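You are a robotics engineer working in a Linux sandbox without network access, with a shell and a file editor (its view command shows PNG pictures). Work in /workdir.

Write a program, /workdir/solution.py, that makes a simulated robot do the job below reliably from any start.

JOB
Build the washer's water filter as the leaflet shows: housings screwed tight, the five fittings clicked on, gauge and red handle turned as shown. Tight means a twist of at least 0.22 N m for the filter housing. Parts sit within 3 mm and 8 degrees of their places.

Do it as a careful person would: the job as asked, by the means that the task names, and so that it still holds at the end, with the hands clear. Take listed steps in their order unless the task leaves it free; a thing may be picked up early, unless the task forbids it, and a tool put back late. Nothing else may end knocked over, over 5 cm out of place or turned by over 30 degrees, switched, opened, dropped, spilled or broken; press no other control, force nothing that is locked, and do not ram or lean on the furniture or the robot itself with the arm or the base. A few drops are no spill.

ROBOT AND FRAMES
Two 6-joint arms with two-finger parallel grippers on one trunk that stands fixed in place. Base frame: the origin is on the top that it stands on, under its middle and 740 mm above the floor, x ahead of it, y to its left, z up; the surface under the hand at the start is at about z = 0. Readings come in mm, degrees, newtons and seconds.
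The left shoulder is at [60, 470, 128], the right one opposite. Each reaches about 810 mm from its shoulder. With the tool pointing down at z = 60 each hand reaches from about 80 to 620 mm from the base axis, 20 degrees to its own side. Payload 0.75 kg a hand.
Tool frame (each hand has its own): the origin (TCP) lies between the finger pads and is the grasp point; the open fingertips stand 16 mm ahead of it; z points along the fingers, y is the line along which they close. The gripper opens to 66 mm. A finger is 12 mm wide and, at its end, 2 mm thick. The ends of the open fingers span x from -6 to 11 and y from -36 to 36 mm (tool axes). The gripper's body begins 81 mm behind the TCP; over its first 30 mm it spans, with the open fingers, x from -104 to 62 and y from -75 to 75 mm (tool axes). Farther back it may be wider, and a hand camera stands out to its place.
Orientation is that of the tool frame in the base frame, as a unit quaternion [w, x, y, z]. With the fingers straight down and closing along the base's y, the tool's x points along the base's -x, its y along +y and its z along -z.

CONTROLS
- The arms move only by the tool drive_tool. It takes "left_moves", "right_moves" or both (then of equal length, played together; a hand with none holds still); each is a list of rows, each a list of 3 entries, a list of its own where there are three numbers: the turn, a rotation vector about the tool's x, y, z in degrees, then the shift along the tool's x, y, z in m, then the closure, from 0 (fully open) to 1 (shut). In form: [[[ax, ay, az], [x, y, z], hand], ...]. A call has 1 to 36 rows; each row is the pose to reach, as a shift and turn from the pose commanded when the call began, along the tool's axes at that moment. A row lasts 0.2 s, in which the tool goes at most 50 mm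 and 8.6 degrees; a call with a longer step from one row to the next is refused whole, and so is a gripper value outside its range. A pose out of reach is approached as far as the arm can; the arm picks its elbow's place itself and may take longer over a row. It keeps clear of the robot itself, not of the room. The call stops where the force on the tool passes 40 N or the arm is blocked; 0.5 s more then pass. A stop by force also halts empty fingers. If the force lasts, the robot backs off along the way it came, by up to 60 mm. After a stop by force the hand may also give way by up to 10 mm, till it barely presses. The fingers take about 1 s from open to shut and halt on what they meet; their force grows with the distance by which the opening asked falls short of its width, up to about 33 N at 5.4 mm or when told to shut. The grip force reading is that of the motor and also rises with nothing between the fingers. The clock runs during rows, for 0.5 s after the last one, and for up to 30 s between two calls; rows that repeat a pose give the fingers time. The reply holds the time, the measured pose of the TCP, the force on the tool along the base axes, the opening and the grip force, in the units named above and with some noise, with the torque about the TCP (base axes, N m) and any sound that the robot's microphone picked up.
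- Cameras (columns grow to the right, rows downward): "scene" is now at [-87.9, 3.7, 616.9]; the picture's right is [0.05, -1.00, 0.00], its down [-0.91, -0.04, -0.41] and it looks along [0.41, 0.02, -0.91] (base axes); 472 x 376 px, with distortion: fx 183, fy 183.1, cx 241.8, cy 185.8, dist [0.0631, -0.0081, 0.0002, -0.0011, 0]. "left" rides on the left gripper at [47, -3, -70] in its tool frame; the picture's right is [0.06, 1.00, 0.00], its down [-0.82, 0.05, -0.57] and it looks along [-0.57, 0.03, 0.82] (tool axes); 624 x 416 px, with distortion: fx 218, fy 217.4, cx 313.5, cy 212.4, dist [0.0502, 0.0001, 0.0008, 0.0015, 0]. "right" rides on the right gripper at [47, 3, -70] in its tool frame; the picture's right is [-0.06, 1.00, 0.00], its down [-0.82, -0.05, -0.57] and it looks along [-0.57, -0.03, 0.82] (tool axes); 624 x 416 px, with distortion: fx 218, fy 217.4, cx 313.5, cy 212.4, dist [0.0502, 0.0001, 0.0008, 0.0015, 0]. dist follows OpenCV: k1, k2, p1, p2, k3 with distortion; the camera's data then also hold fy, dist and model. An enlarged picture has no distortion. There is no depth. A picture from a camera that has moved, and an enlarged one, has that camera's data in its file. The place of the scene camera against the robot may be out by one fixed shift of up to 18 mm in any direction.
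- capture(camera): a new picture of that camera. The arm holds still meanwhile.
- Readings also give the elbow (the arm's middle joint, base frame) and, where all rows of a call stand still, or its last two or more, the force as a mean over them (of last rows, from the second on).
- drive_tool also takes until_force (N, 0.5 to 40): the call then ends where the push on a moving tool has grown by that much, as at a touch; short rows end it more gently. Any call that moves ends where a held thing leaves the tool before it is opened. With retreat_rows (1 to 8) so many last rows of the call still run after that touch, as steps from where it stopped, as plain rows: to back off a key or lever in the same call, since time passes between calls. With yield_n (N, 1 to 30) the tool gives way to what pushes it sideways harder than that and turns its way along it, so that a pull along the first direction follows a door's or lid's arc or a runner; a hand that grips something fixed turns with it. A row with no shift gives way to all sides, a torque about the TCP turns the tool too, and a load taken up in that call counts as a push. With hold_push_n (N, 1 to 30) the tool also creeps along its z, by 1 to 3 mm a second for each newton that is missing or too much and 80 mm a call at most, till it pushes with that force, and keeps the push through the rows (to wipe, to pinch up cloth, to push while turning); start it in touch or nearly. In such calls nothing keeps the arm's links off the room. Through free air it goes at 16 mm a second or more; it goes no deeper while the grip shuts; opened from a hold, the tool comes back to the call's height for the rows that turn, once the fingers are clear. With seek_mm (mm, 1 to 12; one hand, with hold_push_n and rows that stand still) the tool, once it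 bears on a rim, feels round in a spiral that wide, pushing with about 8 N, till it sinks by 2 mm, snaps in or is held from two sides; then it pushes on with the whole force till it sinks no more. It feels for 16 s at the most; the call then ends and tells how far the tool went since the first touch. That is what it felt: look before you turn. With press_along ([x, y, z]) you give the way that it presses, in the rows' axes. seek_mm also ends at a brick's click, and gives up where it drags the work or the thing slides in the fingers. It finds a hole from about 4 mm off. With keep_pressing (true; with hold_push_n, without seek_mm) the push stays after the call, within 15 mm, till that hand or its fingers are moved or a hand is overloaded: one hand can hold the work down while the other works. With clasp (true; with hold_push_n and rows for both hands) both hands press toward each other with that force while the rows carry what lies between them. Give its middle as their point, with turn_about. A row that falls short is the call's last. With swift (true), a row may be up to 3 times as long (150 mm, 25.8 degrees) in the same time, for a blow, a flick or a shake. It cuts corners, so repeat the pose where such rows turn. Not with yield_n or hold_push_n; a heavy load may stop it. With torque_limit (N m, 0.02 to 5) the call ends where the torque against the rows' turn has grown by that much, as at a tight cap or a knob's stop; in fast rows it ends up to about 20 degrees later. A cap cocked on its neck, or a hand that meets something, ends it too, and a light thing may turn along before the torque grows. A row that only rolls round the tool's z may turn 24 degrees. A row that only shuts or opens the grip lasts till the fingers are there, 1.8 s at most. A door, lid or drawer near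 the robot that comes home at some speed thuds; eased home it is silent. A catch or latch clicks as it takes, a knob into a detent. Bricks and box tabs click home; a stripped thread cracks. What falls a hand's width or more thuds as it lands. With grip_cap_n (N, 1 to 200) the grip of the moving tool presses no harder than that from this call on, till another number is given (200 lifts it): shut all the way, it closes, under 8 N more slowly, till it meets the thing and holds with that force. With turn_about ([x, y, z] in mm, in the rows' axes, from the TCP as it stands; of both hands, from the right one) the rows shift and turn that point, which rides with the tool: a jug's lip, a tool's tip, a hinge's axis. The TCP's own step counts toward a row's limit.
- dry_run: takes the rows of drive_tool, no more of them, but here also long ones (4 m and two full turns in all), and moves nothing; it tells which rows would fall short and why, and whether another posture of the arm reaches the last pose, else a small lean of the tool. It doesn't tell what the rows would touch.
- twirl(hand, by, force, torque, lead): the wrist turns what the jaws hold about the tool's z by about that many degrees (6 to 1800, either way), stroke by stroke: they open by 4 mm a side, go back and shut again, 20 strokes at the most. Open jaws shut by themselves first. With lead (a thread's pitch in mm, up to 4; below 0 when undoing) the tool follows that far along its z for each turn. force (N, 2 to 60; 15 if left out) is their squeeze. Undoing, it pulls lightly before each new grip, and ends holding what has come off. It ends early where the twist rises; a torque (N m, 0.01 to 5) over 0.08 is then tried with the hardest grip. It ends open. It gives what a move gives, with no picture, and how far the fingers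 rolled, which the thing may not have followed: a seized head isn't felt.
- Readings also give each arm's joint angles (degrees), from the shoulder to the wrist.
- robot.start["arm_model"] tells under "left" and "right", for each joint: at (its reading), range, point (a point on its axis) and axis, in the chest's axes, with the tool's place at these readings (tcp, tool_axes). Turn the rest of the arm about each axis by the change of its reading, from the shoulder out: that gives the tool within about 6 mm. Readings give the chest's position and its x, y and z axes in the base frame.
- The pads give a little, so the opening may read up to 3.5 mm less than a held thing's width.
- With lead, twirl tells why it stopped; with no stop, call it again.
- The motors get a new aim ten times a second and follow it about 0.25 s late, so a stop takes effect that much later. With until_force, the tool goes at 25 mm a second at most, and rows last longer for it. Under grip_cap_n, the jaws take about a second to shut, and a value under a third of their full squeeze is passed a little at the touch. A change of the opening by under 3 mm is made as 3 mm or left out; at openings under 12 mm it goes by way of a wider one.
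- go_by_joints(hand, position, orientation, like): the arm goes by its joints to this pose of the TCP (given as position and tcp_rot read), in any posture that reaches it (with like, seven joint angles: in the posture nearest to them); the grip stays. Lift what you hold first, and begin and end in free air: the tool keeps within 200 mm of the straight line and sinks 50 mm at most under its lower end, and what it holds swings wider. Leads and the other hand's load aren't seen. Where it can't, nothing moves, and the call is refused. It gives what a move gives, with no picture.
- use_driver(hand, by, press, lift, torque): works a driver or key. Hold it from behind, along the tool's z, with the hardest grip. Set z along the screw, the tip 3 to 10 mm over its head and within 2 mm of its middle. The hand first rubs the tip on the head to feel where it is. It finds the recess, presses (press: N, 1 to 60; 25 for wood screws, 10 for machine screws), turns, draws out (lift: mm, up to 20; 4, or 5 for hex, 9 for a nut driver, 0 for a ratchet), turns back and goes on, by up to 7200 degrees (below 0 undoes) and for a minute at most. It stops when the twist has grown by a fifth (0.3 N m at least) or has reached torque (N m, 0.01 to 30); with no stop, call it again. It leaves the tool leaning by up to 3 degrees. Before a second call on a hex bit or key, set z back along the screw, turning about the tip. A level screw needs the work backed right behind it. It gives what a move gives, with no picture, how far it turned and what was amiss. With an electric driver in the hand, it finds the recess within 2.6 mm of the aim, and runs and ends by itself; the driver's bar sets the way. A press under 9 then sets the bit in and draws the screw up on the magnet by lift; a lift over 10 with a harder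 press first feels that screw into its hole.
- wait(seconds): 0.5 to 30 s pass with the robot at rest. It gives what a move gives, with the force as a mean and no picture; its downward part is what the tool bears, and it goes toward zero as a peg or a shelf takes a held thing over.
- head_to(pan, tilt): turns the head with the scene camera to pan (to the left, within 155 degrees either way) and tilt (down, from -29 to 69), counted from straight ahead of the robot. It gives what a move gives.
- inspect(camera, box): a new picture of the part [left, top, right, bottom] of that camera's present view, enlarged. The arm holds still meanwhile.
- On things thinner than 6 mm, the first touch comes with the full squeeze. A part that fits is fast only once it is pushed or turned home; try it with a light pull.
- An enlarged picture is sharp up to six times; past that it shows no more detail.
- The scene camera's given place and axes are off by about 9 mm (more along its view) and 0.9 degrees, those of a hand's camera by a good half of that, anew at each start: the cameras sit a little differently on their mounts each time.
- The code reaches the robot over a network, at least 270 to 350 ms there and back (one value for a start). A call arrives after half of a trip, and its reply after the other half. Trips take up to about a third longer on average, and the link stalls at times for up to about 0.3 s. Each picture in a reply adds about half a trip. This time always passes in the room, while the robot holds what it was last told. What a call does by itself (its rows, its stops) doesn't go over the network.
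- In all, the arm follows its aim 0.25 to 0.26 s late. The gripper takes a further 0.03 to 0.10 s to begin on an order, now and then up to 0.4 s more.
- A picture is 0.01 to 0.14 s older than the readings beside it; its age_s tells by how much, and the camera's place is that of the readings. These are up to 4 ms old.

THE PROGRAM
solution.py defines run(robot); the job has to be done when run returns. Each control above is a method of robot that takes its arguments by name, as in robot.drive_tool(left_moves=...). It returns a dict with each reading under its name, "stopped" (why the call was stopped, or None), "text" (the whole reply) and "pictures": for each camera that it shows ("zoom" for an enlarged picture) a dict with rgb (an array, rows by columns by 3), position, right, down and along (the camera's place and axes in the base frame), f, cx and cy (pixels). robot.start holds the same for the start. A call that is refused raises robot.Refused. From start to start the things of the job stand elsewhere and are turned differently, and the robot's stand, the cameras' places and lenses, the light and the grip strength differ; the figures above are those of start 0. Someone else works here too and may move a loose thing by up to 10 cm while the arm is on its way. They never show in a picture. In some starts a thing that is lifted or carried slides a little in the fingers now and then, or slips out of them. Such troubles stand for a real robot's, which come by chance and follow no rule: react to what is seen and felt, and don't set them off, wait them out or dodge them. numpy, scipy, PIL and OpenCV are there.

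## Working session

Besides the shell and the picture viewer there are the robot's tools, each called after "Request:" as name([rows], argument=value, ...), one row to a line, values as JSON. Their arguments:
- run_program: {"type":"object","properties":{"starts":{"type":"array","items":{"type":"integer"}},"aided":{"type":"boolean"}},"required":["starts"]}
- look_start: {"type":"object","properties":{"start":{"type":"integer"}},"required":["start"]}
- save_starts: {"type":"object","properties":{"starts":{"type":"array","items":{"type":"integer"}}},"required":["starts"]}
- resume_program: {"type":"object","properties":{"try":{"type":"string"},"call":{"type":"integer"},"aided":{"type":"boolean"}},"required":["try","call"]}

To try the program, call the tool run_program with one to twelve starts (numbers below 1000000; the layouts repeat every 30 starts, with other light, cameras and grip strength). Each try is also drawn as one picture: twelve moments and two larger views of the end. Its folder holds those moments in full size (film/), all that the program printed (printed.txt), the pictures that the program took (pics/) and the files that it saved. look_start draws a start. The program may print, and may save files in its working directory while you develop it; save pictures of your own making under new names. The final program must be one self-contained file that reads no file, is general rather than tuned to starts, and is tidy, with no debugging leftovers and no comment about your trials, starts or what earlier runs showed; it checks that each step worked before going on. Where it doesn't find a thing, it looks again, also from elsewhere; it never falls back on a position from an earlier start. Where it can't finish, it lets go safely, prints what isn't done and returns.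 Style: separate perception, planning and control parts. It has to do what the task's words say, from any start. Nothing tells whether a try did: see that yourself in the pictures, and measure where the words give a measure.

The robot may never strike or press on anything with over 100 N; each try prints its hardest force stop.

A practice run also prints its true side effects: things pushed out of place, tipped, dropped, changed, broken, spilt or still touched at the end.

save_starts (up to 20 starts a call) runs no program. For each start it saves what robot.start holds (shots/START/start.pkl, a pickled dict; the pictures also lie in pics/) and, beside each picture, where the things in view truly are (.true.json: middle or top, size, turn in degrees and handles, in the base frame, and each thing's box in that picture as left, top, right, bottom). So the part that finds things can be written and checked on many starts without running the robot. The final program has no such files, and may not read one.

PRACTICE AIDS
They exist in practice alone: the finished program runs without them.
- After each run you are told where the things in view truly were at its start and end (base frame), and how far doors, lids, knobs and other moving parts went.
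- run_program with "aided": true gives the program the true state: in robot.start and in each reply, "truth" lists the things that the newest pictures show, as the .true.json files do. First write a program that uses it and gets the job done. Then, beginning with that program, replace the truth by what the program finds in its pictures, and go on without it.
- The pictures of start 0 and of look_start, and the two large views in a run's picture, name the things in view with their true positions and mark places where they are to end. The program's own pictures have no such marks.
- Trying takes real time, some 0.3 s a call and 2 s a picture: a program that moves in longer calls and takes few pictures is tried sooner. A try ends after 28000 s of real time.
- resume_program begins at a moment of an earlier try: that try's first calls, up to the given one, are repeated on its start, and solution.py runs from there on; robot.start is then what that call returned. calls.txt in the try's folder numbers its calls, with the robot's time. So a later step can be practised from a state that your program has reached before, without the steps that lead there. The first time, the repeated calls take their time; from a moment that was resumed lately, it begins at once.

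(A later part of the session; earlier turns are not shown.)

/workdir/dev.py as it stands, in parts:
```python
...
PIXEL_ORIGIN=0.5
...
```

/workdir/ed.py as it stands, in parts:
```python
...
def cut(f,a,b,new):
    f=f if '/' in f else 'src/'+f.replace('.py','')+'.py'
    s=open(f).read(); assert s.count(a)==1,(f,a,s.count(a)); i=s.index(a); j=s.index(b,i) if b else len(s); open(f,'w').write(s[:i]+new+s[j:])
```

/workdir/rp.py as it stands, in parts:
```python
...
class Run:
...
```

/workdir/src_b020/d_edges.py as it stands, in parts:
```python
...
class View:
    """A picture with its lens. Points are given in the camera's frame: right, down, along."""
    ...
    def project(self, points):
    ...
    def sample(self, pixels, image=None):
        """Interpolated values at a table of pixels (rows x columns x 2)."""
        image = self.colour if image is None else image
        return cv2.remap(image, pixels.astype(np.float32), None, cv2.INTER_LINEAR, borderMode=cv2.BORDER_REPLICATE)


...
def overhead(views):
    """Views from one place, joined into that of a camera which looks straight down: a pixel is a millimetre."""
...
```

```bash
cd /workdir; cat runs/021_start0/calls.txt; cat runs/021_start0/log.txt | cut -c1-200; ls -la runs/021_start0/ runs/021_start0/pics; cat runs/021_start18/log.txt | cut -c1-200; head -30 runs/021_start6/log.txt | cut -c1-200; cat x/devlog.py x/top.py x/devrun.py
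```

```text
1 0.9 s go_by_joints
2 3.6 s drive_tool
3 4.6 s go_by_joints
4 9.4 s drive_tool
5 10.5 s drive_tool
6 11.8 s head_to
7 12.2 s capture
8 12.6 s inspect
9 13.1 s inspect
10 13.6 s inspect
11 14.1 s inspect
12 14.7 s inspect
13 15.2 s inspect
14 15.7 s inspect
15 16.2 s inspect
runs/021_start0/:
total 1040
drwxr-xr-x  4 agent agent   4096 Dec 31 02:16 .
drwxr-xr-x 61 agent agent   4096 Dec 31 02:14 ..
-rw-r--r--  1 agent agent    276 Jan  1  1970 calls.txt
drwxr-xr-x  2 agent agent   4096 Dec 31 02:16 film
-rw-r--r--  1 agent agent 925044 Jan  1  1970 film.png
-rw-r--r--  1 agent agent      0 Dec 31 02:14 log.txt
drwxr-xr-x  2 agent agent   4096 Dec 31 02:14 pics
-rw-r--r--  1 agent agent      0 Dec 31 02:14 printed.txt
-rw-r--r--  1 agent agent 115532 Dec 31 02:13 solution.py

runs/021_start0/pics:
total 3160
drwxr-xr-x 2 agent agent   4096 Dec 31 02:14 .
drwxr-xr-x 4 agent agent   4096 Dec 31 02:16 ..
-rw-r--r-- 1 agent agent    271 Jan  1  1970 000_left.json
-rw-r--r-- 1 agent agent 273951 Jan  1  1970 000_left.png
-rw-r--r-- 1 agent agent    271 Jan  1  1970 000_right.json
-rw-r--r-- 1 agent agent 350572 Jan  1  1970 000_right.png
-rw-r--r-- 1 agent agent    271 Jan  1  1970 000_scene.json
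-rw-r--r-- 1 agent agent 267188 Jan  1  1970 000_scene.png
-rw-r--r-- 1 agent agent    269 Jan  1  1970 008_scene.json
-rw-r--r-- 1 agent agent 263360 Jan  1  1970 008_scene.png
-rw-r--r-- 1 agent agent    189 Jan  1  1970 009_zoom.json
-rw-r--r-- 1 agent agent 251074 Jan  1  1970 009_zoom.png
-rw-r--r-- 1 agent agent    188 Jan  1  1970 010_zoom.json
-rw-r--r-- 1 agent agent 252426 Jan  1  1970 010_zoom.png
-rw-r--r-- 1 agent agent    189 Jan  1  1970 011_zoom.json
-rw-r--r-- 1 agent agent 251962 Jan  1  1970 011_zoom.png
-rw-r--r-- 1 agent agent    189 Jan  1  1970 012_zoom.json
-rw-r--r-- 1 agent agent 247246 Jan  1  1970 012_zoom.png
-rw-r--r-- 1 agent agent    191 Jan  1  1970 013_zoom.json
-rw-r--r-- 1 agent agent 243282 Jan  1  1970 013_zoom.png
-rw-r--r-- 1 agent agent    189 Jan  1  1970 014_zoom.json
-rw-r--r-- 1 agent agent 256885 Jan  1  1970 014_zoom.png
-rw-r--r-- 1 agent agent    190 Jan  1  1970 015_zoom.json
-rw-r--r-- 1 agent agent 256648 Jan  1  1970 015_zoom.png
-rw-r--r-- 1 agent agent    190 Jan  1  1970 016_zoom.json
-rw-r--r-- 1 agent agent 241646 Jan  1  1970 016_zoom.png
  14   manifold search [(39803, 0.83), (39795, 0.83), (39798, 0.83)]
  14   manifold search [(39448, 0.85), (39453, 0.84), (39219, 0.56)]
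  14     found sediment cartridge 0 [ -39. -110.   44.] 1223 0.78 0.77 err [  8.9 -14.9  -2.1] tilt 0/1
  14     found carbon cartridge 0 [410. -93.  48.] 2005 0.54 0.84 err [ 13.7 -15.6   2.4] tilt 0/2
  14     found resin cartridge 0 [ 260. -279.   51.] 2774 0.82 0.87 err [ 11. -16.   5.] tilt 0/2
  14     found housing 90 [446. 310.  24.] 5472 0.78 0.62 err [ 13.3 -10.8  -3.2] tilt 90/88
  14     found housing 90 [158. 181.  27.] 4006 0.68 0.71 err [  9.1 -13.5  -0.2] tilt 90/90
  14     found housing 90 [376.  35.  31.] 4386 0.66 0.63 err [ 10.5 -13.8   4.2] tilt 90/90
  14     found collar 0 [242. 347.   5.] 822 0.62 0.92 err [  9.5 -13.7  -0.4] tilt 0/0
  14     found collar 0 [270. 260.   5.] 807 0.67 0.9 err [  9.8 -13.1   0.1] tilt 0/0
  14     found collar 0 [ 15. 279.   3.] 610 0.57 0.92 err [  8.8 -14.6  -1.9] tilt 0/0
  14     found pressure gauge 0 [ 429. -344.   17.] 1277 0.58 0.57 err [ 18.6 -20.6  -0.3] tilt 0/0
  14     found valve handle 90 [   3. -309.    9.] 778 0.64 0.8 err [  9.4 -19.3  -2.9] tilt 90/89
  14     found outlet coupling 90 [ 323. -307.   13.] 230 0.48 0.77 err [ 16.  -19.9  -0.5] tilt 90/89
  14     found inlet coupling 90 [ 188. -285.   11.] 676 0.62 0.73 err [ 12.1 -19.4  -2.2] tilt 90/90
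  14     found bleed cap 0 [ 132. -271.    5.] 399 0.7 1.0 err [ 12.2 -20.2  -5.2] tilt 0/0
  17   fingers left 0.79 204 [-0.83  5.26  8.65  0.3   0.59  0.14]
  17     manifold left 0.88 410 px 115 [-21.74 -15.93   2.59  -2.07   0.12  -0.24]
  19   fingers left 0.93 239 [-0.92  5.22  8.63  0.27  0.63  0.13]
  19     manifold left 0.86 284 px 6 [-0.43 -1.75 -0.77 -0.48  0.31 -0.18]
  22   fingers left 0.95 243 [-0.86  5.31  8.57  0.32  0.59  0.12]
  22     manifold left 0.93 395 px 8 [-0.16  0.48 -0.37 -0.01  0.1   0.01]
  24   fingers left 0.85 218 [-0.89  5.25  8.59  0.28  0.62  0.14]
  24     manifold left 0.88 315 px 9 [ 0.33 -1.55 -0.71 -0.17 -0.07 -0.22]
  26   fingers left 0.97 249 [-0.93  5.28  8.59  0.31  0.65  0.14]
  26     manifold left 0.89 348 px 5 [ 0.13 -0.42 -0.63 -0.16 -0.08 -0.05]
  28   fingers left 0.79 203 [-0.91  5.25  8.53  0.26  0.63  0.15]
  28     manifold left 0.81 320 px 5 [ 0.52 -1.73 -0.02 -0.15 -0.08 -0.09]
  31   fingers right 0.65 198 [ 3.65 -1.56 -4.63  0.29  0.41 -0.32]
  31     manifold right 0.89 411 px 68 [ -3.15 -10.81   0.55  -0.76   1.39  -1.07]
  33   fingers right 0.72 220 [ 3.58 -1.69 -4.52  0.22  0.43 -0.35]
import pickle, time, traceback
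np.set_printoptions(suppress=True, precision=2, linewidth=220)
class Dev:
    def __init__(s): s.out=None;s.calls=[];s.truth=[];s.b=None;s.n=0;s.snaps={};s.real={};s.t=time.time();s.cpu=time.process_time();s.said=set()
    def attach(s,b): s.b=b;s.out=open('log.txt','w');s.truth=list(b.link.robot.start.get('truth') or []);s.all={};s.mani=None;s.keep(s.truth)
    def keep(s,truth):
        for t in truth:
            if t['name']=='filter manifold': s.mani=t
    def note(s,*a):
        if s.out: print('%4d'%s.n,*a,file=s.out,flush=True)
        if s.b and isinstance(a[0],str) and a[0].startswith(('==',' move')): s.snap()
    def snap(s,a_save=False):
        b=s.b;C=b.calibration
        s.snaps[s.n]=dict(state=C.state.copy(),cov=C.covariance.copy(),parts=[(p.pose,p.seat,{k:v for k,v in vars(p).items() if k!='kind'}) for p in b.world.parts],table=b.world.table,leaflet=b.world.leaflet,hands={h:(H.command.copy(),H.opening) for h,H in b.hands.items()},readings={k:v for k,v in b.link.readings.items() if k not in('pictures','truth')},balance=b.eyes.balance,nominal=C.nominal)
        if a_save: s.save()
    def save(s): pickle.dump((s.calls,s.snaps),open('log.pkl','wb'))
    def record(s,c,k,r):
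        s.n+=1;now=time.time();cpu=time.process_time();s.real[c]=s.real.get(c,0)+now-s.t-(cpu-s.cpu);s.real['cpu']=s.real.get('cpu',0)+cpu-s.cpu;s.t,s.cpu=now,cpu
        if r.get('truth') and r.get('pictures') and s.snaps: s.moved(r['truth'])
        if r.get('truth') and r.get('pictures'): s.truth=r['truth'];s.keep(s.truth)
        s.calls.append((c,{a:b for a,b in k.items() if 'moves' not in a},{a:b for a,b in r.items() if a not in('pictures','text')},s.b.calibration.state.copy() if s.b and r.get('pictures') else None))
        if r.get('stopped') or r.get('heard'): s.note('   !!',c,r.get('stopped'),r.get('heard'))
        if c!='dry_run' and 'out of reach' in r['text']: s.note('   !! SHORT',c,r['text'][r['text'].find('(row'):][:120])
    def moved(s,truth):
        W=s.b.world;M=W.manifold()
        known=[(p.kind,p.kind.middle(p.pose if p.seat is None else M@p.seat)) for p in W.parts if p.pose is not None or p.seat is not None]+[(MANIFOLD,M[:3,3])]
        if s.b.hold: known.append((s.b.hold.part.kind,s.b.hold.part.kind.middle(s.b.hold.pose())))
        for t in truth:
            d=min([np.linalg.norm((m-t['centre'])[:2]) for k,m in known if k.name.split()[0] in t['name'] and k.name.split()[-1] in t['name']]+[999])
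            key=(t['name'],*(np.array(t['centre'])//8))
            if d>22 and 'leaflet' not in t['name'] and key not in s.said: s.said.add(key);s.note('   MOVED',t['name'],t['centre'],'tilt',t['tilt'],'by',round(d))
    def named(s,kind): return [t for t in s.truth if kind.name.split()[0] in t['name'] and kind.name.split()[-1] in t['name']]
    def error(s,kind,T):
        m=kind.middle(T);c=s.named(kind)
        if not c: return ''
        t=min(c,key=lambda t:np.linalg.norm(m-t['centre']));return 'err %s tilt %s/%d'%((m-t['centre']).round(1),t['tilt'],angle_between(T[:3,2],UP))
    def found(s,part,f):
        if not s.snaps or part.kind in s.b.world.lost_at or askew(part.pose) or f.score<0.5: s.note('    found',part.kind.name,posture_of(part.pose),part.kind.middle(part.pose).round(),round(f.area),round(float(f.share),2),round(f.score,2),s.error(part.kind,part.pose))
    def seated(s,part):
        c=s.named(part.kind)
        if not c or not s.mani: return ''
        M=inverse(pose((*s.mani['centre'][:2],0),rot_z(s.mani['yaw'])));t=min(c,key=lambda t:np.linalg.norm(apply(M,t['centre'])[:2]-part.seat[:2,3]))
        return 'TRUE xy %s z %s yaw %d tilt %d mani %s %s'%((apply(M,t['centre'])[:2]-part.seat[:2,3]).round(1),t['foot_top_z'],wrap(t['yaw']-s.mani['yaw']),t['tilt'],s.mani['centre'][:2],s.mani['yaw'])
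    def status(s,H,tag): s.note(tag,'F',H.reading('wrist_force'),'Tz',H.reading('wrist_torque')[2],'w',H.reading('width'),H.reading('gripper_force'))
DEV=Dev()
"""Builds the washer's water filter: five fittings, three collars, three cartridges and three housings."""

import contextlib
import functools
import itertools
import math
from dataclasses import dataclass, replace

import cv2
import numpy as np
from scipy.spatial import ConvexHull
from scipy.spatial.distance import cdist
from scipy.spatial.transform import Rotation

PIXEL_ORIGIN = 0.5


def run(robot):
    t0=time.time()
    try: u=Builder(robot).build();DEV.note('END undone',[k.name for k,_ in u]);print('undone',[k.name for k,_ in u])
    except Exception: DEV.note(traceback.format_exc());print(traceback.format_exc()[-700:])
    finally: DEV.note('real s',round(time.time()-t0),{k:round(v) for k,v in DEV.real.items()},time.ctime(t0));DEV.save()
```

```bash
cd /workdir; free -m; cat /sys/fs/cgroup/memory.max /sys/fs/cgroup/memory.peak /sys/fs/cgroup/memory.events 2>/dev/null; ulimit -a | grep -i mem; cat src/d_edges.py | head -90; cat src/b_solids.py; cat rp.py
```

```text
               total        used        free      shared  buff/cache   available
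Mem:            3984         363        3550          13         309        3621
Swap:              0           0           0
max locked memory           (kbytes, -l) 8192
max memory size             (kbytes, -m) unlimited
virtual memory              (kbytes, -v) unlimited
# ======================================================================================
# Perception: fitting the outline of a model to the edges in a picture
# ======================================================================================

OPPONENT = np.array([[0.33, 0.34, 0.33], [0.9, -0.9, 0.0], [0.45, 0.45, -0.9]], np.float32)


class View:
    """A picture with its lens. Points are given in the camera's frame: right, down, along."""

    def __init__(self, picture, balance=1.0):
        self.rgb = np.asarray(picture["rgb"], np.float32) * np.float32(balance)
        self.height, self.width = self.rgb.shape[:2]
        self.f = np.array([picture["f"], picture.get("fy", picture["f"])], float)
        self.centre = np.array([picture["cx"], picture["cy"]], float) - PIXEL_ORIGIN
        self.dist = np.array(picture.get("dist", np.zeros(5)), float)
        axes = np.array([picture["right"], picture["down"], picture["along"]]).T
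        self.stated = pose(picture["position"], Rotation.from_matrix(axes).as_matrix())
        self.colour = cv2.GaussianBlur(self.rgb, (0, 0), 0.7) @ OPPONENT.T

    def project(self, points):
        z = np.maximum(points[..., 2], 1e-3)
        x, y = np.clip(points[..., 0] / z, -2.2, 2.2), np.clip(points[..., 1] / z, -2.2, 2.2)
        k1, k2, p1, p2, _ = self.dist
        r2 = x * x + y * y
        gain = 1 + k1 * r2 + k2 * r2 * r2
        u = x * gain + 2 * p1 * x * y + p2 * (r2 + 2 * x * x)
        v = y * gain + 2 * p2 * x * y + p1 * (r2 + 2 * y * y)
        return np.stack([u, v], -1) * self.f + self.centre

    def rays(self, pixels):
        K = np.array([[self.f[0], 0, self.centre[0]], [0, self.f[1], self.centre[1]], [0, 0, 1]])
        flat = cv2.undistortPoints(np.asarray(pixels, float).reshape(-1, 1, 2), K, self.dist)[:, 0]
        return unit(np.column_stack([flat, np.ones(len(flat))]))

    def inside(self, pixels, margin=0):
        return np.all((pixels >= margin) & (pixels <= np.array([self.width, self.height]) - 1 - margin), -1)

    def sample(self, pixels, image=None):
        """Interpolated values at a table of pixels (rows x columns x 2)."""
        image = self.colour if image is None else image
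        return cv2.remap(image, pixels.astype(np.float32), None, cv2.INTER_LINEAR, borderMode=cv2.BORDER_REPLICATE)


def white_balance(view):
    """The gains that give the table, which fills most of the working area, its usual colour."""
    spots = np.stack(np.meshgrid(np.arange(50, 500, 8), np.arange(-550, 550, 8), 0), -1).reshape(-1, 3)
    seen = apply(inverse(view.stated), spots)
    pixels = view.project(seen)
    colours = view.sample(pixels[view.inside(pixels) & (seen[:, 2] > 0)][None], view.rgb)[0]
    bright = colours[colours[:, 0] > 0.5 * np.percentile(colours[:, 0], 80)]
    return np.array(TABLE) / np.median(bright, 0)


def overhead(views):
    """Views from one place, joined into that of a camera which looks straight down: a pixel is a millimetre."""
    eye = views[0].stated[:3, 3]
    picture = dict(rgb=np.zeros((900, 1340, 3)), f=eye[2], cx=670 - eye[1], cy=780 - eye[0], position=eye,
                   right=[0, -1, 0], down=[-1, 0, 0], along=[0, 0, -1])
    blank = View(picture)
    rays = blank.rays(np.stack(np.meshgrid(np.arange(blank.width), np.arange(blank.height)), -1)) @ blank.stated[:3, :3].T
    total, weights = 0.0, 1e-9
    for view in views:
        pixels = view.project(rays @ view.stated[:3, :3]).reshape(blank.height, blank.width, 2)
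        inset = np.minimum(pixels, [view.width - 1, view.height - 1] - pixels).min(-1, keepdims=True)
        weight = np.maximum(inset, 0) ** 2 * (view.f[0] / 500) ** 8
        total, weights = total + weight * view.sample(pixels, view.rgb), weights + weight
    return View(dict(picture, rgb=total / weights))


class Outline:
    """The edges of a body that should show in a view, with the step in colour expected across each."""

    def __init__(self, view, solids, T, others=(), density=3.0):
        eye = inverse(T)[:3, 3]
        spacing = max(0.6, density * np.linalg.norm(eye) / view.f[0])
        pieces = [solid.outline(eye, spacing / solid.weight) for solid in solids if solid.weight]
        points, tangents = (np.concatenate(column) for column in zip(*pieces))
        seen = apply(T, points)
        keep = (seen[:, 2] > 15) & view.inside(view.project(seen), 3)
        points, tangents, seen = points[keep], tangents[keep] @ T[:3, :3].T, seen[keep]
        rays, across = unit(seen), unit(np.cross(seen, tangents)) * (1.1 / view.f[0])
        fan = np.concatenate([rays, unit(rays + across), unit(rays - across)])
        depth, colour = cast([(solids, T)], np.zeros(3), fan)
        other_depth, other_colour = cast(others, np.zeros(3), fan)
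        colour = np.where((other_depth < depth)[:, None], other_colour, colour).reshape(3, -1, 3)
        reach = np.linalg.norm(seen, axis=1)
        step = (colour[1] - colour[2]) @ OPPONENT.T
        keep = (depth[:len(seen)] > reach - 0.4) & (other_depth.reshape(3, -1).min(0) > reach - 1.0)
        keep &= np.linalg.norm(step, axis=1) > 22
# ======================================================================================
# Solids: the pieces from which the models of the parts and of the fingers are made
# ======================================================================================


class Tube:
    """A cylinder along z, hollow if it has a bore. Colours: its side, its ends and its bore."""

    def __init__(self, radius, z0, z1, side, end=None, bore=0.0, inner=None, at=(0.0, 0.0), weight=1.0):
        self.radius, self.bore, self.z0, self.z1, self.weight = radius, bore, z0, z1, weight
        self.at = np.array([at[0], at[1], 0.0])
        self.colours = np.array([side, end or side, inner or side], float)
        self.corners = self.at + list(itertools.product((-radius, radius), (-radius, radius), (z0, z1)))
        self.middle, self.extent = self.corners.mean(0), math.hypot(radius, (z1 - z0) / 2)

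    def hit(self, eye, rays):
        """Distance along each unit ray to the surface (inf for a miss), and the colour there."""
        o = eye - self.at
        a = np.maximum(rays[:, 0] ** 2 + rays[:, 1] ** 2, 1e-12)
        b = rays[:, 0] * o[0] + rays[:, 1] * o[1]
        c = o[0] ** 2 + o[1] ** 2
        t = np.full((3, len(rays)), np.inf)
        for row, radius, sign in ((0, self.radius, -1), (2, self.bore, 1)):
            if radius:
                root = b * b - a * (c - radius ** 2)
                s = (-b + sign * np.sqrt(np.maximum(root, 0))) / a
                z = o[2] + s * rays[:, 2]
                t[row] = np.where((root > 0) & (s > 0) & (z >= self.z0) & (z <= self.z1), s, np.inf)
        if not self.z0 <= o[2] <= self.z1:
            s = (np.clip(o[2], self.z0, self.z1) - o[2]) / (rays[:, 2] + 1e-12)
            r2 = a * s * s + 2 * b * s + c
            t[1] = np.where((s > 0) & (r2 <= self.radius ** 2) & (r2 >= self.bore ** 2), s, np.inf)
        return t.min(0), self.colours[t.argmin(0)]

    def outline(self, eye, spacing):
        """Points and tangents on the rims and on the two lines where the side turns away from the eye."""
        points, tangents = [], []
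        for radius in filter(None, (self.radius, self.bore)):
            a = np.linspace(0, 2 * np.pi, max(12, round(2 * np.pi * radius / spacing)), endpoint=False)
            for z in (self.z0, self.z1):
                points.append(np.stack([radius * np.cos(a), radius * np.sin(a), 0 * a + z], 1))
                tangents.append(np.stack([-np.sin(a), np.cos(a), 0 * a], 1))
        o = eye - self.at
        spread = math.acos(min(1.0, self.radius / max(math.hypot(o[0], o[1]), 1e-9)))
        z = np.linspace(self.z0, self.z1, max(1, round((self.z1 - self.z0) / spacing)) + 2)[1:-1]
        for a in math.atan2(o[1], o[0]) + np.array([-spread, spread]):
            r = self.radius + 1e-3
            points.append(np.stack([0 * z + r * math.cos(a), 0 * z + r * math.sin(a), z], 1))
            tangents.append(np.tile(UP, (len(z), 1)))
        return np.concatenate(points) + self.at, np.concatenate(tangents)

    def distance(self, points):
        p = points - self.at
        radial = np.hypot(p[..., 0], p[..., 1]) - self.radius
        axial = np.abs(p[..., 2] - (self.z0 + self.z1) / 2) - (self.z1 - self.z0) / 2
        return np.hypot(np.maximum(radial, 0), np.maximum(axial, 0)) + np.minimum(np.maximum(radial, axial), 0)


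class Prism:
    """A convex solid between two outlines that have equally many corners."""

    def __init__(self, first, second, side, end=None, weight=1.0):
        first, second = np.asarray(first, float), np.asarray(second, float)
        self.weight = weight
        self.edges = [(a, b) for ring in (first, second) for a, b in zip(ring, np.roll(ring, 1, 0))]
        self.edges += list(zip(first, second))
        self.corners = np.concatenate([first, second])
        self.middle = self.corners.mean(0)
        self.extent = np.linalg.norm(self.corners - self.middle, axis=1).max()
        self.planes = np.unique(ConvexHull(self.corners).equations.round(9), axis=0)
        self.colours = np.where(np.abs(self.planes[:, 2:3]) > 0.9, end or side, side).astype(float)

    def hit(self, eye, rays):
        rate = rays @ self.planes[:, :3].T
        t = -(self.planes[:, :3] @ eye + self.planes[:, 3]) / np.where(rate == 0, 1e-12, rate)
        entries = np.where(rate < 0, t, -np.inf)
        enter, leave = entries.max(1), np.where(rate >= 0, t, np.inf).min(1)
        return np.where((enter < leave) & (enter > 0), enter, np.inf), self.colours[entries.argmax(1)]

    def outline(self, eye, spacing):
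        points, tangents = [], []
        for a, b in self.edges:
            share = np.linspace(0, 1, max(1, round(np.linalg.norm(b - a) / spacing)) + 2)[1:-1]
            points.append(a + share[:, None] * (b - a))
            tangents.append(np.tile(unit(b - a), (len(share), 1)))
        return np.concatenate(points), np.concatenate(tangents)

    def distance(self, points):
        return (points @ self.planes[:, :3].T + self.planes[:, 3]).max(-1)


def box(xs, ys, zs, side=(0, 0, 0), end=None, weight=1.0):
    corners = [(xs[0], ys[0]), (xs[1], ys[0]), (xs[1], ys[1]), (xs[0], ys[1])]
    return Prism(*[[(x, y, z) for x, y in corners] for z in zs], side, end, weight)


def cast(bodies, eye, rays):
    """Distance and colour of the nearest surface along each ray; a body is (solids, pose)."""
    depth, colour = np.full(len(rays), np.inf), np.tile(np.array(TABLE, float), (len(rays), 1))
    for solids, T in bodies:
        local_eye = apply(inverse(T), eye)
        for solid in solids:
            towards = solid.middle - local_eye
            tangent = towards @ towards - solid.extent ** 2
            near = np.flatnonzero(rays @ (T[:3, :3] @ towards) > (math.sqrt(tangent) if tangent > 0 else -np.inf))
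            if len(near):
                t, c = solid.hit(local_eye, rays[near] @ T[:3, :3])
                nearer = t < depth[near]
                depth[near[nearer]], colour[near[nearer]] = t[nearer], c[nearer]
    return depth, colour


def skin(solids, spacing):
    """Points along the edges of solids."""
    corners = [solid.corners for solid in solids if isinstance(solid, Prism)]
    return np.concatenate([solid.outline(np.array([1e3, 0, 0]), spacing)[0] for solid in solids] + corners)
# replay helper: R=Run('017_start0'); R.view(n) -> (name, View, calibration, readings)
from dev import *
import os,re
from PIL import Image
START=pickle.load(open('/workdir/shots/0/start.pkl','rb'))
class Run:
    def __init__(s,name):
        s.d='/workdir/runs/'+name;s.calls,s.snaps=pickle.load(open(s.d+'/log.pkl','rb'))
        fs=sorted((int(f.split('_')[0]),f) for f in os.listdir(s.d+'/pics') if f.endswith('.png') and not f.startswith('000'))
        ns=[i+1 for i,c in enumerate(s.calls) if c[3] is not None]
        s.files=dict(zip(ns,[f for _,f in fs[-len(ns):]]));s.first=s.snaps[min(s.snaps)]
    def snap(s,n): return s.snaps[max([k for k in s.snaps if k<=n] or [min(s.snaps)])]
    def cal(s,n):
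        C=Calibration(START);C.nominal=s.first['nominal'];C.state=s.calls[n-1][3].copy();C.covariance=s.snap(n)['cov'].copy();return C
    def readings(s,n): return next(s.calls[i][2] for i in range(n-1,-1,-1) if 'left_position' in s.calls[i][2])
    def view(s,n):
        f=s.d+'/pics/'+s.files[n];p=json.load(open(f[:-3]+'json'));p['rgb']=np.array(Image.open(f).convert('RGB'))
        name=s.calls[n-1][1]['camera'];return name,View(p,s.first['balance'][name])
    def eyes(s,n):
        C=s.cal(n);W=World(C,lambda *a:True);S=s.snap(n);W.leaflet=S['leaflet'];W.table=S.get('table')
        for p,(a,b,*_) in zip(W.parts,S['parts']): p.pose,p.seat=a,b
        class L: readings=s.readings(n)
        L.robot=type('R',(),dict(start=START))
        E=Eyes(L,W,{h:Hand(L,C,h) for h in HANDS});E.balance=s.first['balance']
        E.view=lambda name,box=None: s.view(n)[1]
        return E
    def truth(s,n): return {t['name']:t for t in s.calls[n-1][2].get('truth',[])}
    def sheet(s,ns,out,cols=3,sc=0.7):
        ns=[n for n in ns if n in s.files];sheet([u8(s.view(n)[1].rgb) for n in ns],out,cols,sc,ns)
DEV.note=lambda *a: print(*a)
```

```bash
cd /workdir; python3 - <<'E'
from ed import *
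cut('d_edges','def overhead(views):','class Outline:','''def overhead(views):
    """Views from one place, joined into that of a camera which looks straight down: a pixel is a millimetre."""
    eye, rgb = views[0].stated[:3, 3], np.zeros((900, 1340, 3), np.float32)
    left, top = 670 - eye[1], 780 - eye[0]
    for band in np.array_split(np.arange(len(rgb)), 20):
        columns, rows = np.meshgrid(np.arange(rgb.shape[1]) + PIXEL_ORIGIN, band + PIXEL_ORIGIN)
        rays = np.stack([top - rows, left - columns, np.full(rows.shape, -eye[2])], -1)
        total, weights = 0.0, 1e-9
        for view in views:
            pixels = view.project(rays @ view.stated[:3, :3])
            inset = np.minimum(pixels, [view.width - 1, view.height - 1] - pixels).min(-1, keepdims=True)
            weight = np.maximum(inset, 0) ** 2 * (view.f[0] / 500) ** 8
            total, weights = total + weight * view.sample(pixels, view.rgb), weights + weight
        rgb[band] = total / weights
    return View(dict(rgb=rgb, f=eye[2], cx=left, cy=top, position=eye, right=[0, -1, 0], down=[-1, 0, 0], along=[0, 0, -1]))


''')
E
cat ed.py; sed -n '/^def overhead/,/^class Outline/p' src/d_edges.py; python3 mem.py
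cat > mem2.py <<'E'
from rp import *
R=Run('021_start6');ns=[n for n in sorted(R.files) if n<=15][:9]
views=[R.view(n)[1] for n in ns];t=overhead(views)
import re
s=open('src_b020/d_edges.py').read();exec(s[s.index('def overhead'):s.index('class Outline')]);t2=overhead(views)
print(np.abs(t.rgb-t2.rgb).max(),np.abs(t.rgb-t2.rgb).mean())
E
python3 mem2.py
```

```text
def sub(f,a,b):
    f=f if '/' in f else 'src/'+f.replace('.py','')+'.py'
    s=open(f).read(); assert s.count(a)==1,(f,a,s.count(a)); open(f,'w').write(s.replace(a,b))
def cut(f,a,b,new):
    f=f if '/' in f else 'src/'+f.replace('.py','')+'.py'
    s=open(f).read(); assert s.count(a)==1,(f,a,s.count(a)); i=s.index(a); j=s.index(b,i) if b else len(s); open(f,'w').write(s[:i]+new+s[j:])
def overhead(views):
    """Views from one place, joined into that of a camera which looks straight down: a pixel is a millimetre."""
    eye, rgb = views[0].stated[:3, 3], np.zeros((900, 1340, 3), np.float32)
    left, top = 670 - eye[1], 780 - eye[0]
    for band in np.array_split(np.arange(len(rgb)), 20):
        columns, rows = np.meshgrid(np.arange(rgb.shape[1]) + PIXEL_ORIGIN, band + PIXEL_ORIGIN)
        rays = np.stack([top - rows, left - columns, np.full(rows.shape, -eye[2])], -1)
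        total, weights = 0.0, 1e-9
        for view in views:
            pixels = view.project(rays @ view.stated[:3, :3])
            inset = np.minimum(pixels, [view.width - 1, view.height - 1] - pixels).min(-1, keepdims=True)
            weight = np.maximum(inset, 0) ** 2 * (view.f[0] / 500) ** 8
            total, weights = total + weight * view.sample(pixels, view.rgb), weights + weight
        rgb[band] = total / weights
    return View(dict(rgb=rgb, f=eye[2], cx=left, cy=top, position=eye, right=[0, -1, 0], down=[-1, 0, 0], along=[0, 0, -1]))


class Outline:
import peak MB 96 now 97 cpu 0.6
run peak MB 127 now 125 cpu 0.7
[6, 7, 8, 9, 10, 11, 12, 13, 14]
views peak MB 169 now 170 cpu 0.8
overhead peak MB 231 now 204 cpu 1.8
manifold peak MB 255 now 193 cpu 6.6
furn peak MB 255 now 214 cpu 8.1
survey peak MB 255 now 220 cpu 16.7
0.0 0.0
```

```bash
cd /workdir; cat src/g_world.py src/h_planner.py
```

```text
# ======================================================================================
# Planning: what stands where, and how much room there is
# ======================================================================================

STAGES = [list(zip(FITTINGS, PEGS)), [(COLLAR, cup) for cup in CUPS], list(zip(CARTRIDGES, CUPS)),
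          [(HOUSING, cup) for cup in CUPS]]
STEPS = [step for stage in STAGES for step in stage]
SPINS = range(0, 360, 15)


def seat_yaws(kind):
    return {GAUGE: (0,), HANDLE: (0, 180)}.get(kind, SPINS)


class Trouble(Exception):
    """A step did not go as planned."""


@dataclass(eq=False)
class Part:
    """A loose part has a pose in the base frame, unless it is lost or held; a mounted one has a seat on the manifold."""
    kind: Kind
    pose: np.ndarray = None
    seat: np.ndarray = None
    snapped: bool = False
    turned: float = 0.0


class World:
    def __init__(self, calibration, reaches):
        self.calibration, self.reaches, self.leaflet, self.table = calibration, reaches, None, None
        self.setbacks, self.lost_at = [], {}
        self.parts = [Part(kind) for kind, _ in STEPS]
        self.stand = stand_bodies([arm.shoulder for arm in calibration.arms.values()])

    def manifold(self):
        return self.calibration.manifold()

    def loose(self, kind=None):
        return [part for part in self.parts if part.seat is None and kind in (None, part.kind)]

    def mounted(self, kind, at):
        return next((part for part in self.parts if part.kind is kind and part.seat is not None
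                     and tuple(part.seat[:2, 3]) == at), None)

    def missing(self, kind):
        return [part for part in self.loose(kind) if part.pose is None]

    def lose(self, part, spot):
        part.pose, part.seat, part.turned, self.lost_at[part.kind] = None, None, 0.0, spot * [1, 1, 0]

    def adopt(self, part, T):
        """Count a part as mounted if at this pose it is lined up over a free seat of its kind."""
        kind = part.kind
        seats = [pose((*at, kind.home), rot_z(yaw)) for other, at in STEPS for yaw in seat_yaws(kind)
                 if other is kind and not self.mounted(kind, at)]
        for seat in seats:
            miss = difference(T, self.manifold() @ seat)
            if np.all(np.abs(miss) < (6, 6, kind.entry - kind.home + 30, 25, 25, 6 if kind in HEADED else 10)):
                part.pose, part.seat = None, seat

    def things(self, without=None, manifold=None):
        """The manifold and the parts, as bodies."""
        M = self.manifold() if manifold is None else manifold
        places = [(part, part.pose if part.seat is None else M @ part.seat) for part in self.parts if part is not without]
        return [(MANIFOLD.solids, M)] + [(part.kind.solids, T) for part, T in places if T is not None]

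    def fixtures(self):
        return self.stand + ([] if self.leaflet is None else [(LEAFLET.solids, self.leaflet)])

    def setbacks_at(self, hand, T):
        """How often something has gone wrong with this hand in about this pose."""
        return sum(name == hand and np.linalg.norm((T - U)[:2, 3]) < 30 and np.abs(T - U)[:3, :3].max() < 0.35
                   for name, U in self.setbacks)

    def floor(self, spot):
        """The height of what a thing at this spot would rest on."""
        return PLATE_TOP if np.all(np.abs(apply(inverse(self.manifold()), spot)[:2]) < (164, 63)) else 0.0


class Space:
    """Tells how near points come to a set of bodies."""

    def __init__(self, bodies):
        self.solids = [(solid, inverse(T)) for solids, T in bodies for solid in solids]
        self.middles = np.array([apply(T, solid.middle) for solids, T in bodies for solid in solids])
        self.extents = np.array([solid.extent for solid, _ in self.solids])

    def distances(self, points, far):
        gaps = np.full(len(points), float(far))
        near = cdist(self.middles, points) < (self.extents + far)[:, None]
        for i in np.flatnonzero(near.any(1)):
            solid, back = self.solids[i]
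            gaps[near[i]] = np.minimum(gaps[near[i]], solid.distance(apply(back, points[near[i]])))
        return gaps


@functools.cache
def hand_skin(opening):
    """Points on the gripper in the tool's frame, with the room that each needs."""
    solids = gripper_solids(opening)
    fingers, palm = skin(solids[:4], 11), skin(solids[4:], 22)
    return np.concatenate([fingers, palm]), np.concatenate([np.zeros(len(fingers)), np.full(len(palm), 4.0)])


class Room:
    """The free room of one arm, which may hold a part at a given pose in its tool's frame."""
    AMPLE = 30.0

    def __init__(self, arm, bodies):
        self.arm, self.space = arm, Space(bodies)

    def gaps(self, q, opening, load=None):
        """The least distance to any body, and to the table."""
        elbow, wrist, T = self.arm.chain(q)
        points, radii = hand_skin(round(opening))
        links = np.concatenate([np.linspace(apply(T, (0, 0, -135)), wrist, 3), np.linspace(wrist, elbow, 7)])
        held = np.zeros((0, 3)) if load is None else load
        points = np.concatenate([apply(T, np.concatenate([points, held])), links])
        radii = np.concatenate([radii, np.zeros(len(held)), np.full(len(links), 44.0)])
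        return min(self.AMPLE, (self.space.distances(points, self.AMPLE + 44) - radii).min()), (points[:, 2] - radii).min()

    def station(self, T, opening, away, distance):
        """The cost of working at a tool pose that is reached along a line; inf where it can't be done."""
        postures = [self.arm.joints(shifted(T, away * d)) for d in np.linspace(0, distance, 2 + int(distance / 25))]
        slack = min(self.arm.slack(q) for q in postures)
        if slack < 4 or np.ptp(postures, axis=0).max() > 45:
            return np.inf
        least = self.AMPLE
        for q in postures:
            gap, height = self.gaps(q, opening)
            least = min(least, gap)
            if least < 4 or height < 1.5:
                return np.inf
        return 30 / least + 12 / slack + abs(postures[0][5]) / 150 + abs(postures[0][3]) / 100

    def route(self, start, goal, opening, load=None):
        """Corners in joint space that lead from start to goal over whatever is in the way."""

        def raised(q):
            T = self.arm.tool(q)
            options = [self.arm.joints(shifted(T, UP * height)) for height in (40, 90, 150)]
            options += [q - [0, angle, 0, 0, 0, 0] for angle in (8, 18, 32)]
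            return [tuple(q)] + [tuple(p) for p in options if self.arm.slack(p) > 1 and np.abs(p - q).max() < 60]

        @functools.cache
        def gap(a, b):
            count = 2 + int(np.abs(np.subtract(a, b) * [10, 10, 8, 5, 4, 2]).max() / 20)
            return min(min(self.gaps(q, opening, load)) for q in np.linspace(a, b, count))

        def length(path):
            return np.linalg.norm(np.diff(path, axis=0) * [8, 8, 6, 3, 3, 1], axis=1).sum() + 20 * len(path)

        first, last = tuple(start), tuple(goal)
        paths = [[first, a, b, last] for a in raised(start) for b in raised(goal)]
        paths += [[first, a, high_posture(a), high_posture(b), b, last] for _, a, b, _ in paths]
        for margin in (24, 14, 6):
            for path in sorted(paths, key=length):
                if (gap(*path[:2]) > min(margin, gap(first, first) - 2) and gap(*path[-2:]) > min(margin, gap(last, last) - 2)
                        and all(gap(a, b) > margin for a, b in zip(path[1:-2], path[2:-1]))):
                    return [np.array(b) for a, b in zip(path, path[1:]) if a != b]
        raise Trouble("there is no free way for the arm")
# ======================================================================================
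# Planning: grasps, and the moves that bring a part upright to the hand that can mount it
# ======================================================================================

PAD = np.array([3.0, 0.0, 8.0])
FOLDED = 134        # with the elbow bent further, the hand may come too near the arm's foot
STRETCHED = 48      # with the elbow straighter, the arm is too stiff for fine work


@dataclass(eq=False)
class Grasp:
    """The tool's pose in the part's frame, the width gripped, and the lean from a grip straight down its axis."""
    tool: np.ndarray
    width: float
    lean: float = 0.0

    def opening(self):
        return min(OPEN_WIDTH, self.width + 16)


def grasp_at(kind, spin, lean=0.0, side=1):
    """The grasp whose camera looks along spin in the part's frame; a collar is taken by its wall on that side."""
    R, level, width = tool_axes(spin, lean), kind.grip - PAD[2], kind.width
    if kind is COLLAR:
        return Grasp(pose(UP * (kind.grip - FINGERTIP + 0.09 * abs(lean)) - R @ (3.6, side * 25, FINGERTIP), R), width, lean)
    if kind is HANDLE and abs(wrap(spin, 180)) > 45:
        level, width = 24.0, 48.0
    elif abs(lean) > 90:
        level, width = 9.0, 2 * kind.solids[0].radius
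    return Grasp(pose(UP * level - R @ PAD, R), width, lean)


def mounting_grasps(kind):
    spins, sides = ((0, 180) if kind is HANDLE else SPINS), ((1, -1) if kind is COLLAR else (1,))
    return [grasp_at(kind, spin, lean, side) for lean in ((0, 15) if kind is HOUSING else (0,)) for spin in spins for side in sides]


def handling_grasps(kind, T):
    """Grasps for moving a part that rests at T, or for turning it over."""
    posture = posture_of(T)
    if posture != LYING:
        spins = range(0, 360, 90) if kind is HANDLE else SPINS
        leans = (0, 20, -20, 40) if posture == UPRIGHT else (132, -138, 180)
        if kind is COLLAR:
            return [grasp_at(kind, spin, lean, side) for spin in spins for lean in (0, 20) for side in (1, -1)]
        return [grasp_at(kind, spin, lean) for spin in spins for lean in leans]
    up = heading(T[2, :2])
    ups = [up] if kind is HANDLE else [up, up + 14, up - 14]
    leans = (42, 45, 48, 55, 65, 78, 90, 102, 115, 135)
    return [grasp for up in ups for lean in leans for grasp in (grasp_at(kind, up, -lean), grasp_at(kind, up + 180, lean))]


def approach(kind, T, grasp):
    """The direction and the distance from a grasp to where the open fingers hover clear of the part."""
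    tool = T @ grasp.tool
    top = apply(T, np.concatenate([solid.corners for solid in kind.solids]))[:, 2].max()
    depth = min(top, kind.middle(T)[2] + max(kind.radius, kind.height / 2)) - apply(tool, (0, 0, FINGERTIP))[2]
    return unit(UP - tool[2, 1] * tool[:3, 1]), float(np.clip(round(depth + 22), 40, 62))


def longest_run(values, test):
    """The first and the last of the longest unbroken run of values that pass a test."""
    run = max((list(run) for passed, run in itertools.groupby(values, test) if passed), key=len, default=[0])
    return run[0], run[-1]


@dataclass
class Move:
    """A part to be taken by a hand. Given a posture, it is put down so, maybe aside from a point; else it is mounted."""
    part: Part
    hand: str
    grasp: Grasp
    cost: float
    posture: str = None
    aside: np.ndarray = None


NO_MOVE = Move(None, None, None, np.inf)


class Planner:
    """Plans for one part and one seat, with the world as it is known now."""

    def __init__(self, world, part, at):
        self.world, self.part, self.kind, self.at = world, part, part.kind, at
        self.bodies = world.things(without=part) + world.fixtures()
        self.rooms = {hand: Room(arm, self.bodies) for hand, arm in world.calibration.arms.items()}
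        self.known = {}

    def finishes(self):
        return {hand: self.finishing_grasps(hand) for hand in HANDS}

    def station(self, hand, T, opening, away, distance):
        key = (hand, opening, distance, *T.round(2).flat, *away.round(2))
            cost = self.rooms[hand].station(T, opening, away, distance)
            if cost < np.inf and self.rooms[hand].arm.joints(T)[2] > FOLDED and not self.world.reaches(hand, T):
                cost = np.inf
            self.known[key] = cost + 6 * self.world.setbacks_at(hand, T)

    def fine_station(self, hand, T, opening, rise):
        cost = self.station(hand, T, opening, UP, rise)
        return cost + max(0, STRETCHED - self.rooms[hand].arm.joints(T)[2]) if cost < np.inf else cost

    def seating(self, hand, grasp):
        """The cost and the seat, in the manifold's frame, of the best way to mount the part with this grasp."""
        kind, options = self.kind, []
        lowest = kind.entry + 4 if kind is COLLAR else kind.home + 8
        for yaw in seat_yaws(kind):
            T = self.world.manifold() @ pose((*self.at, lowest), rot_z(yaw)) @ grasp.tool
            rise = kind.entry - lowest + (12 if kind is HOUSING else 30)
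            options.append((self.fine_station(hand, T, grasp.opening(), rise), yaw))
        cost, yaw = min(options)
        return cost, pose((*self.at, kind.home), rot_z(yaw))

    def finishing_grasps(self, hand):
        if self.kind is HOUSING and self.access(hand)[0] == np.inf:
            return []
        costs = [(self.seating(hand, grasp)[0] + abs(grasp.lean) / 5, grasp) for grasp in mounting_grasps(self.kind)]
        return sorted([option for option in costs if option[0] < np.inf], key=lambda option: option[0])

    def access(self, hand, yaws=SPINS):
        """The cost and the pose of the open hand's best place straight above the mounted part."""
        top = apply(self.world.manifold(), (*self.at, max(self.kind.home + self.kind.height, PIN_TOP + 10)))
        poses = [pose(top, tool_axes(yaw)) for yaw in yaws]
        cost, i = min((self.fine_station(hand, T, OPEN_WIDTH, 35), i) for i, T in enumerate(poses))
        return cost, shifted(poses[i], UP * 32)

    def handling(self, hand, T, grasp):
        """The cost of taking the part from T, or of leaving it there."""
        tool = shifted(T, UP * max(0.0, -self.kind.lowest(T))) @ grasp.tool
        return np.inf if tool[2, 2] > -0.35 else self.station(hand, tool, grasp.opening(), *approach(self.kind, T, grasp))

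    def direct(self, T, enough=0.0):
        """The cheapest move that mounts the part from T."""
        best = NO_MOVE
        for hand in HANDS if posture_of(T) == UPRIGHT else ():
            for finish, grasp in self.finishes[hand]:
                if finish < best.cost > enough:
                    cost = finish + self.handling(hand, T, grasp)
                    best = Move(self.part, hand, grasp, cost) if cost < best.cost else best
        return best

    def spots(self):
        """Free places on the table, the roomiest near the seat first."""
        grid = np.stack(np.meshgrid(np.arange(30, 490, 30.0), np.arange(-420, 421, 30.0), 10.0), -1).reshape(-1, 3)
        room = Space(self.bodies).distances(grid, 90) - self.kind.radius
        seat = apply(self.world.manifold(), (*(self.at or (0, 0)), 0))
        cost = np.linalg.norm(grid - seat, axis=1) / (100 if self.at else 1000) + 200 / np.maximum(room, 1)
        return [grid[i] * [1, 1, 0] for i in np.argsort(cost) if room[i] > 15]

    def rest(self, grasp, posture, spot, yaw):
        """The part at rest in a posture; lying, it is rolled so that the fingers close level."""
        return resting(self.kind, posture, spot, yaw, 90 - heading(-grasp.tool[:2, 2]) if posture == LYING else 0.0)

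    def suits(self, grasp, posture):
        """Whether the gripper stays above the table when it leaves the part in this posture."""
        tool = self.rest(grasp, posture, np.zeros(3), 0) @ grasp.tool
        points, radii = hand_skin(round(grasp.opening()))
        return tool[2, 2] < -0.35 and (apply(tool, points)[:, 2] - radii).min() > 1.5

    def prospect(self, T):
        """The cost of going on from a resting pose: by mounting if it stands, else by standing it up."""
        if posture_of(T) == UPRIGHT:
            return self.direct(T, enough=9.0).cost
        grasps = [grasp for grasp in handling_grasps(self.kind, T)[:10] if self.suits(grasp, UPRIGHT)]
        return min((self.handling(hand, T, grasp) for hand in HANDS for grasp in grasps), default=np.inf)

    def put_down(self, hand, grasp, posture, aside=None):
        """The cost and the pose of the best place to leave the part: for the next move, or aside from a point."""

        def within(spot, name, reach):
            return 200 < np.linalg.norm((spot - self.rooms[name].arm.shoulder)[:2]) < reach

        options = []
        for spot in self.spots if self.suits(grasp, posture) else []:
            if aside is not None:
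                fitting = within(spot, hand, 520) and np.linalg.norm((spot - aside)[:2]) > 170
            else:
                fitting = posture == LYING or any(self.finishes[name] and within(spot, name, 575) for name in HANDS)
            if fitting and within(spot, hand, 700) and len(options) < 5:
                rests = [self.rest(grasp, posture, spot, yaw) for yaw in range(0, 360, 30)]
                for cost, i in sorted((self.handling(hand, T, grasp), i) for i, T in enumerate(rests))[:3]:
                    if cost < np.inf and aside is None:
                        cost += self.prospect(rests[i])
                    if cost < np.inf:
                        options.append((cost + len(options) / 4, rests[i]))
                        break
        return min(options, key=lambda option: option[0], default=(np.inf, None))

    def shift(self, posture, aside=None):
        """The cheapest move that leaves the part in a posture."""
        takes = [Move(self.part, hand, grasp, self.handling(hand, self.part.pose, grasp), posture, aside)
                 for grasp in handling_grasps(self.kind, self.part.pose) if self.suits(grasp, posture) for hand in HANDS]
        moves = {}
        for move in sorted(takes, key=lambda move: move.cost):
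            style = (move.hand, move.grasp.lean, move.grasp.width)
            if move.cost < np.inf and style not in moves and sum(other.cost < np.inf for other in moves.values()) < 4:
                moves[style] = replace(move, cost=move.cost + self.put_down(move.hand, move.grasp, posture, aside)[0])
        return min(moves.values(), key=lambda move: move.cost, default=NO_MOVE)

    def next_move(self):
        move = self.direct(self.part.pose)
        if move.cost > 12:
            staging = self.shift(UPRIGHT)
            move = staging if staging.cost < move.cost else move
        if move.cost > 24 and posture_of(self.part.pose) != UPRIGHT:
            turning = self.shift(LYING)
            move = turning if turning.cost + 10 < move.cost else move
        return move


def plan_move(world, kind, at):
    """The next move towards mounting a part of this kind; a neighbour that is in the way goes first."""
    seat = apply(world.manifold(), (*at, 0))
    parts = [part for part in world.loose(kind) if part.pose is not None]
    parts.sort(key=lambda part: np.linalg.norm(part.pose[:3, 3] - seat) + 1000 * (posture_of(part.pose) != UPRIGHT))
    for part in parts:
        move = Planner(world, part, at).next_move()
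        if move.cost < np.inf:
            return move
    for part in parts:
        here = kind.middle(part.pose)
        others = [other for other in world.loose() if other is not part and other.pose is not None]
        gaps = {other: np.linalg.norm((other.kind.middle(other.pose) - here)[:2]) - other.kind.height / 3 for other in others}
        for other in sorted(others, key=gaps.get)[:3]:
            move = Planner(world, other, None).shift(posture_of(other.pose), here) if gaps[other] < 120 else NO_MOVE
            if move.cost < np.inf:
                return move
    raise Trouble(f"neither hand can take the {kind.name}" if parts else f"the {kind.name} is not to be found")
```

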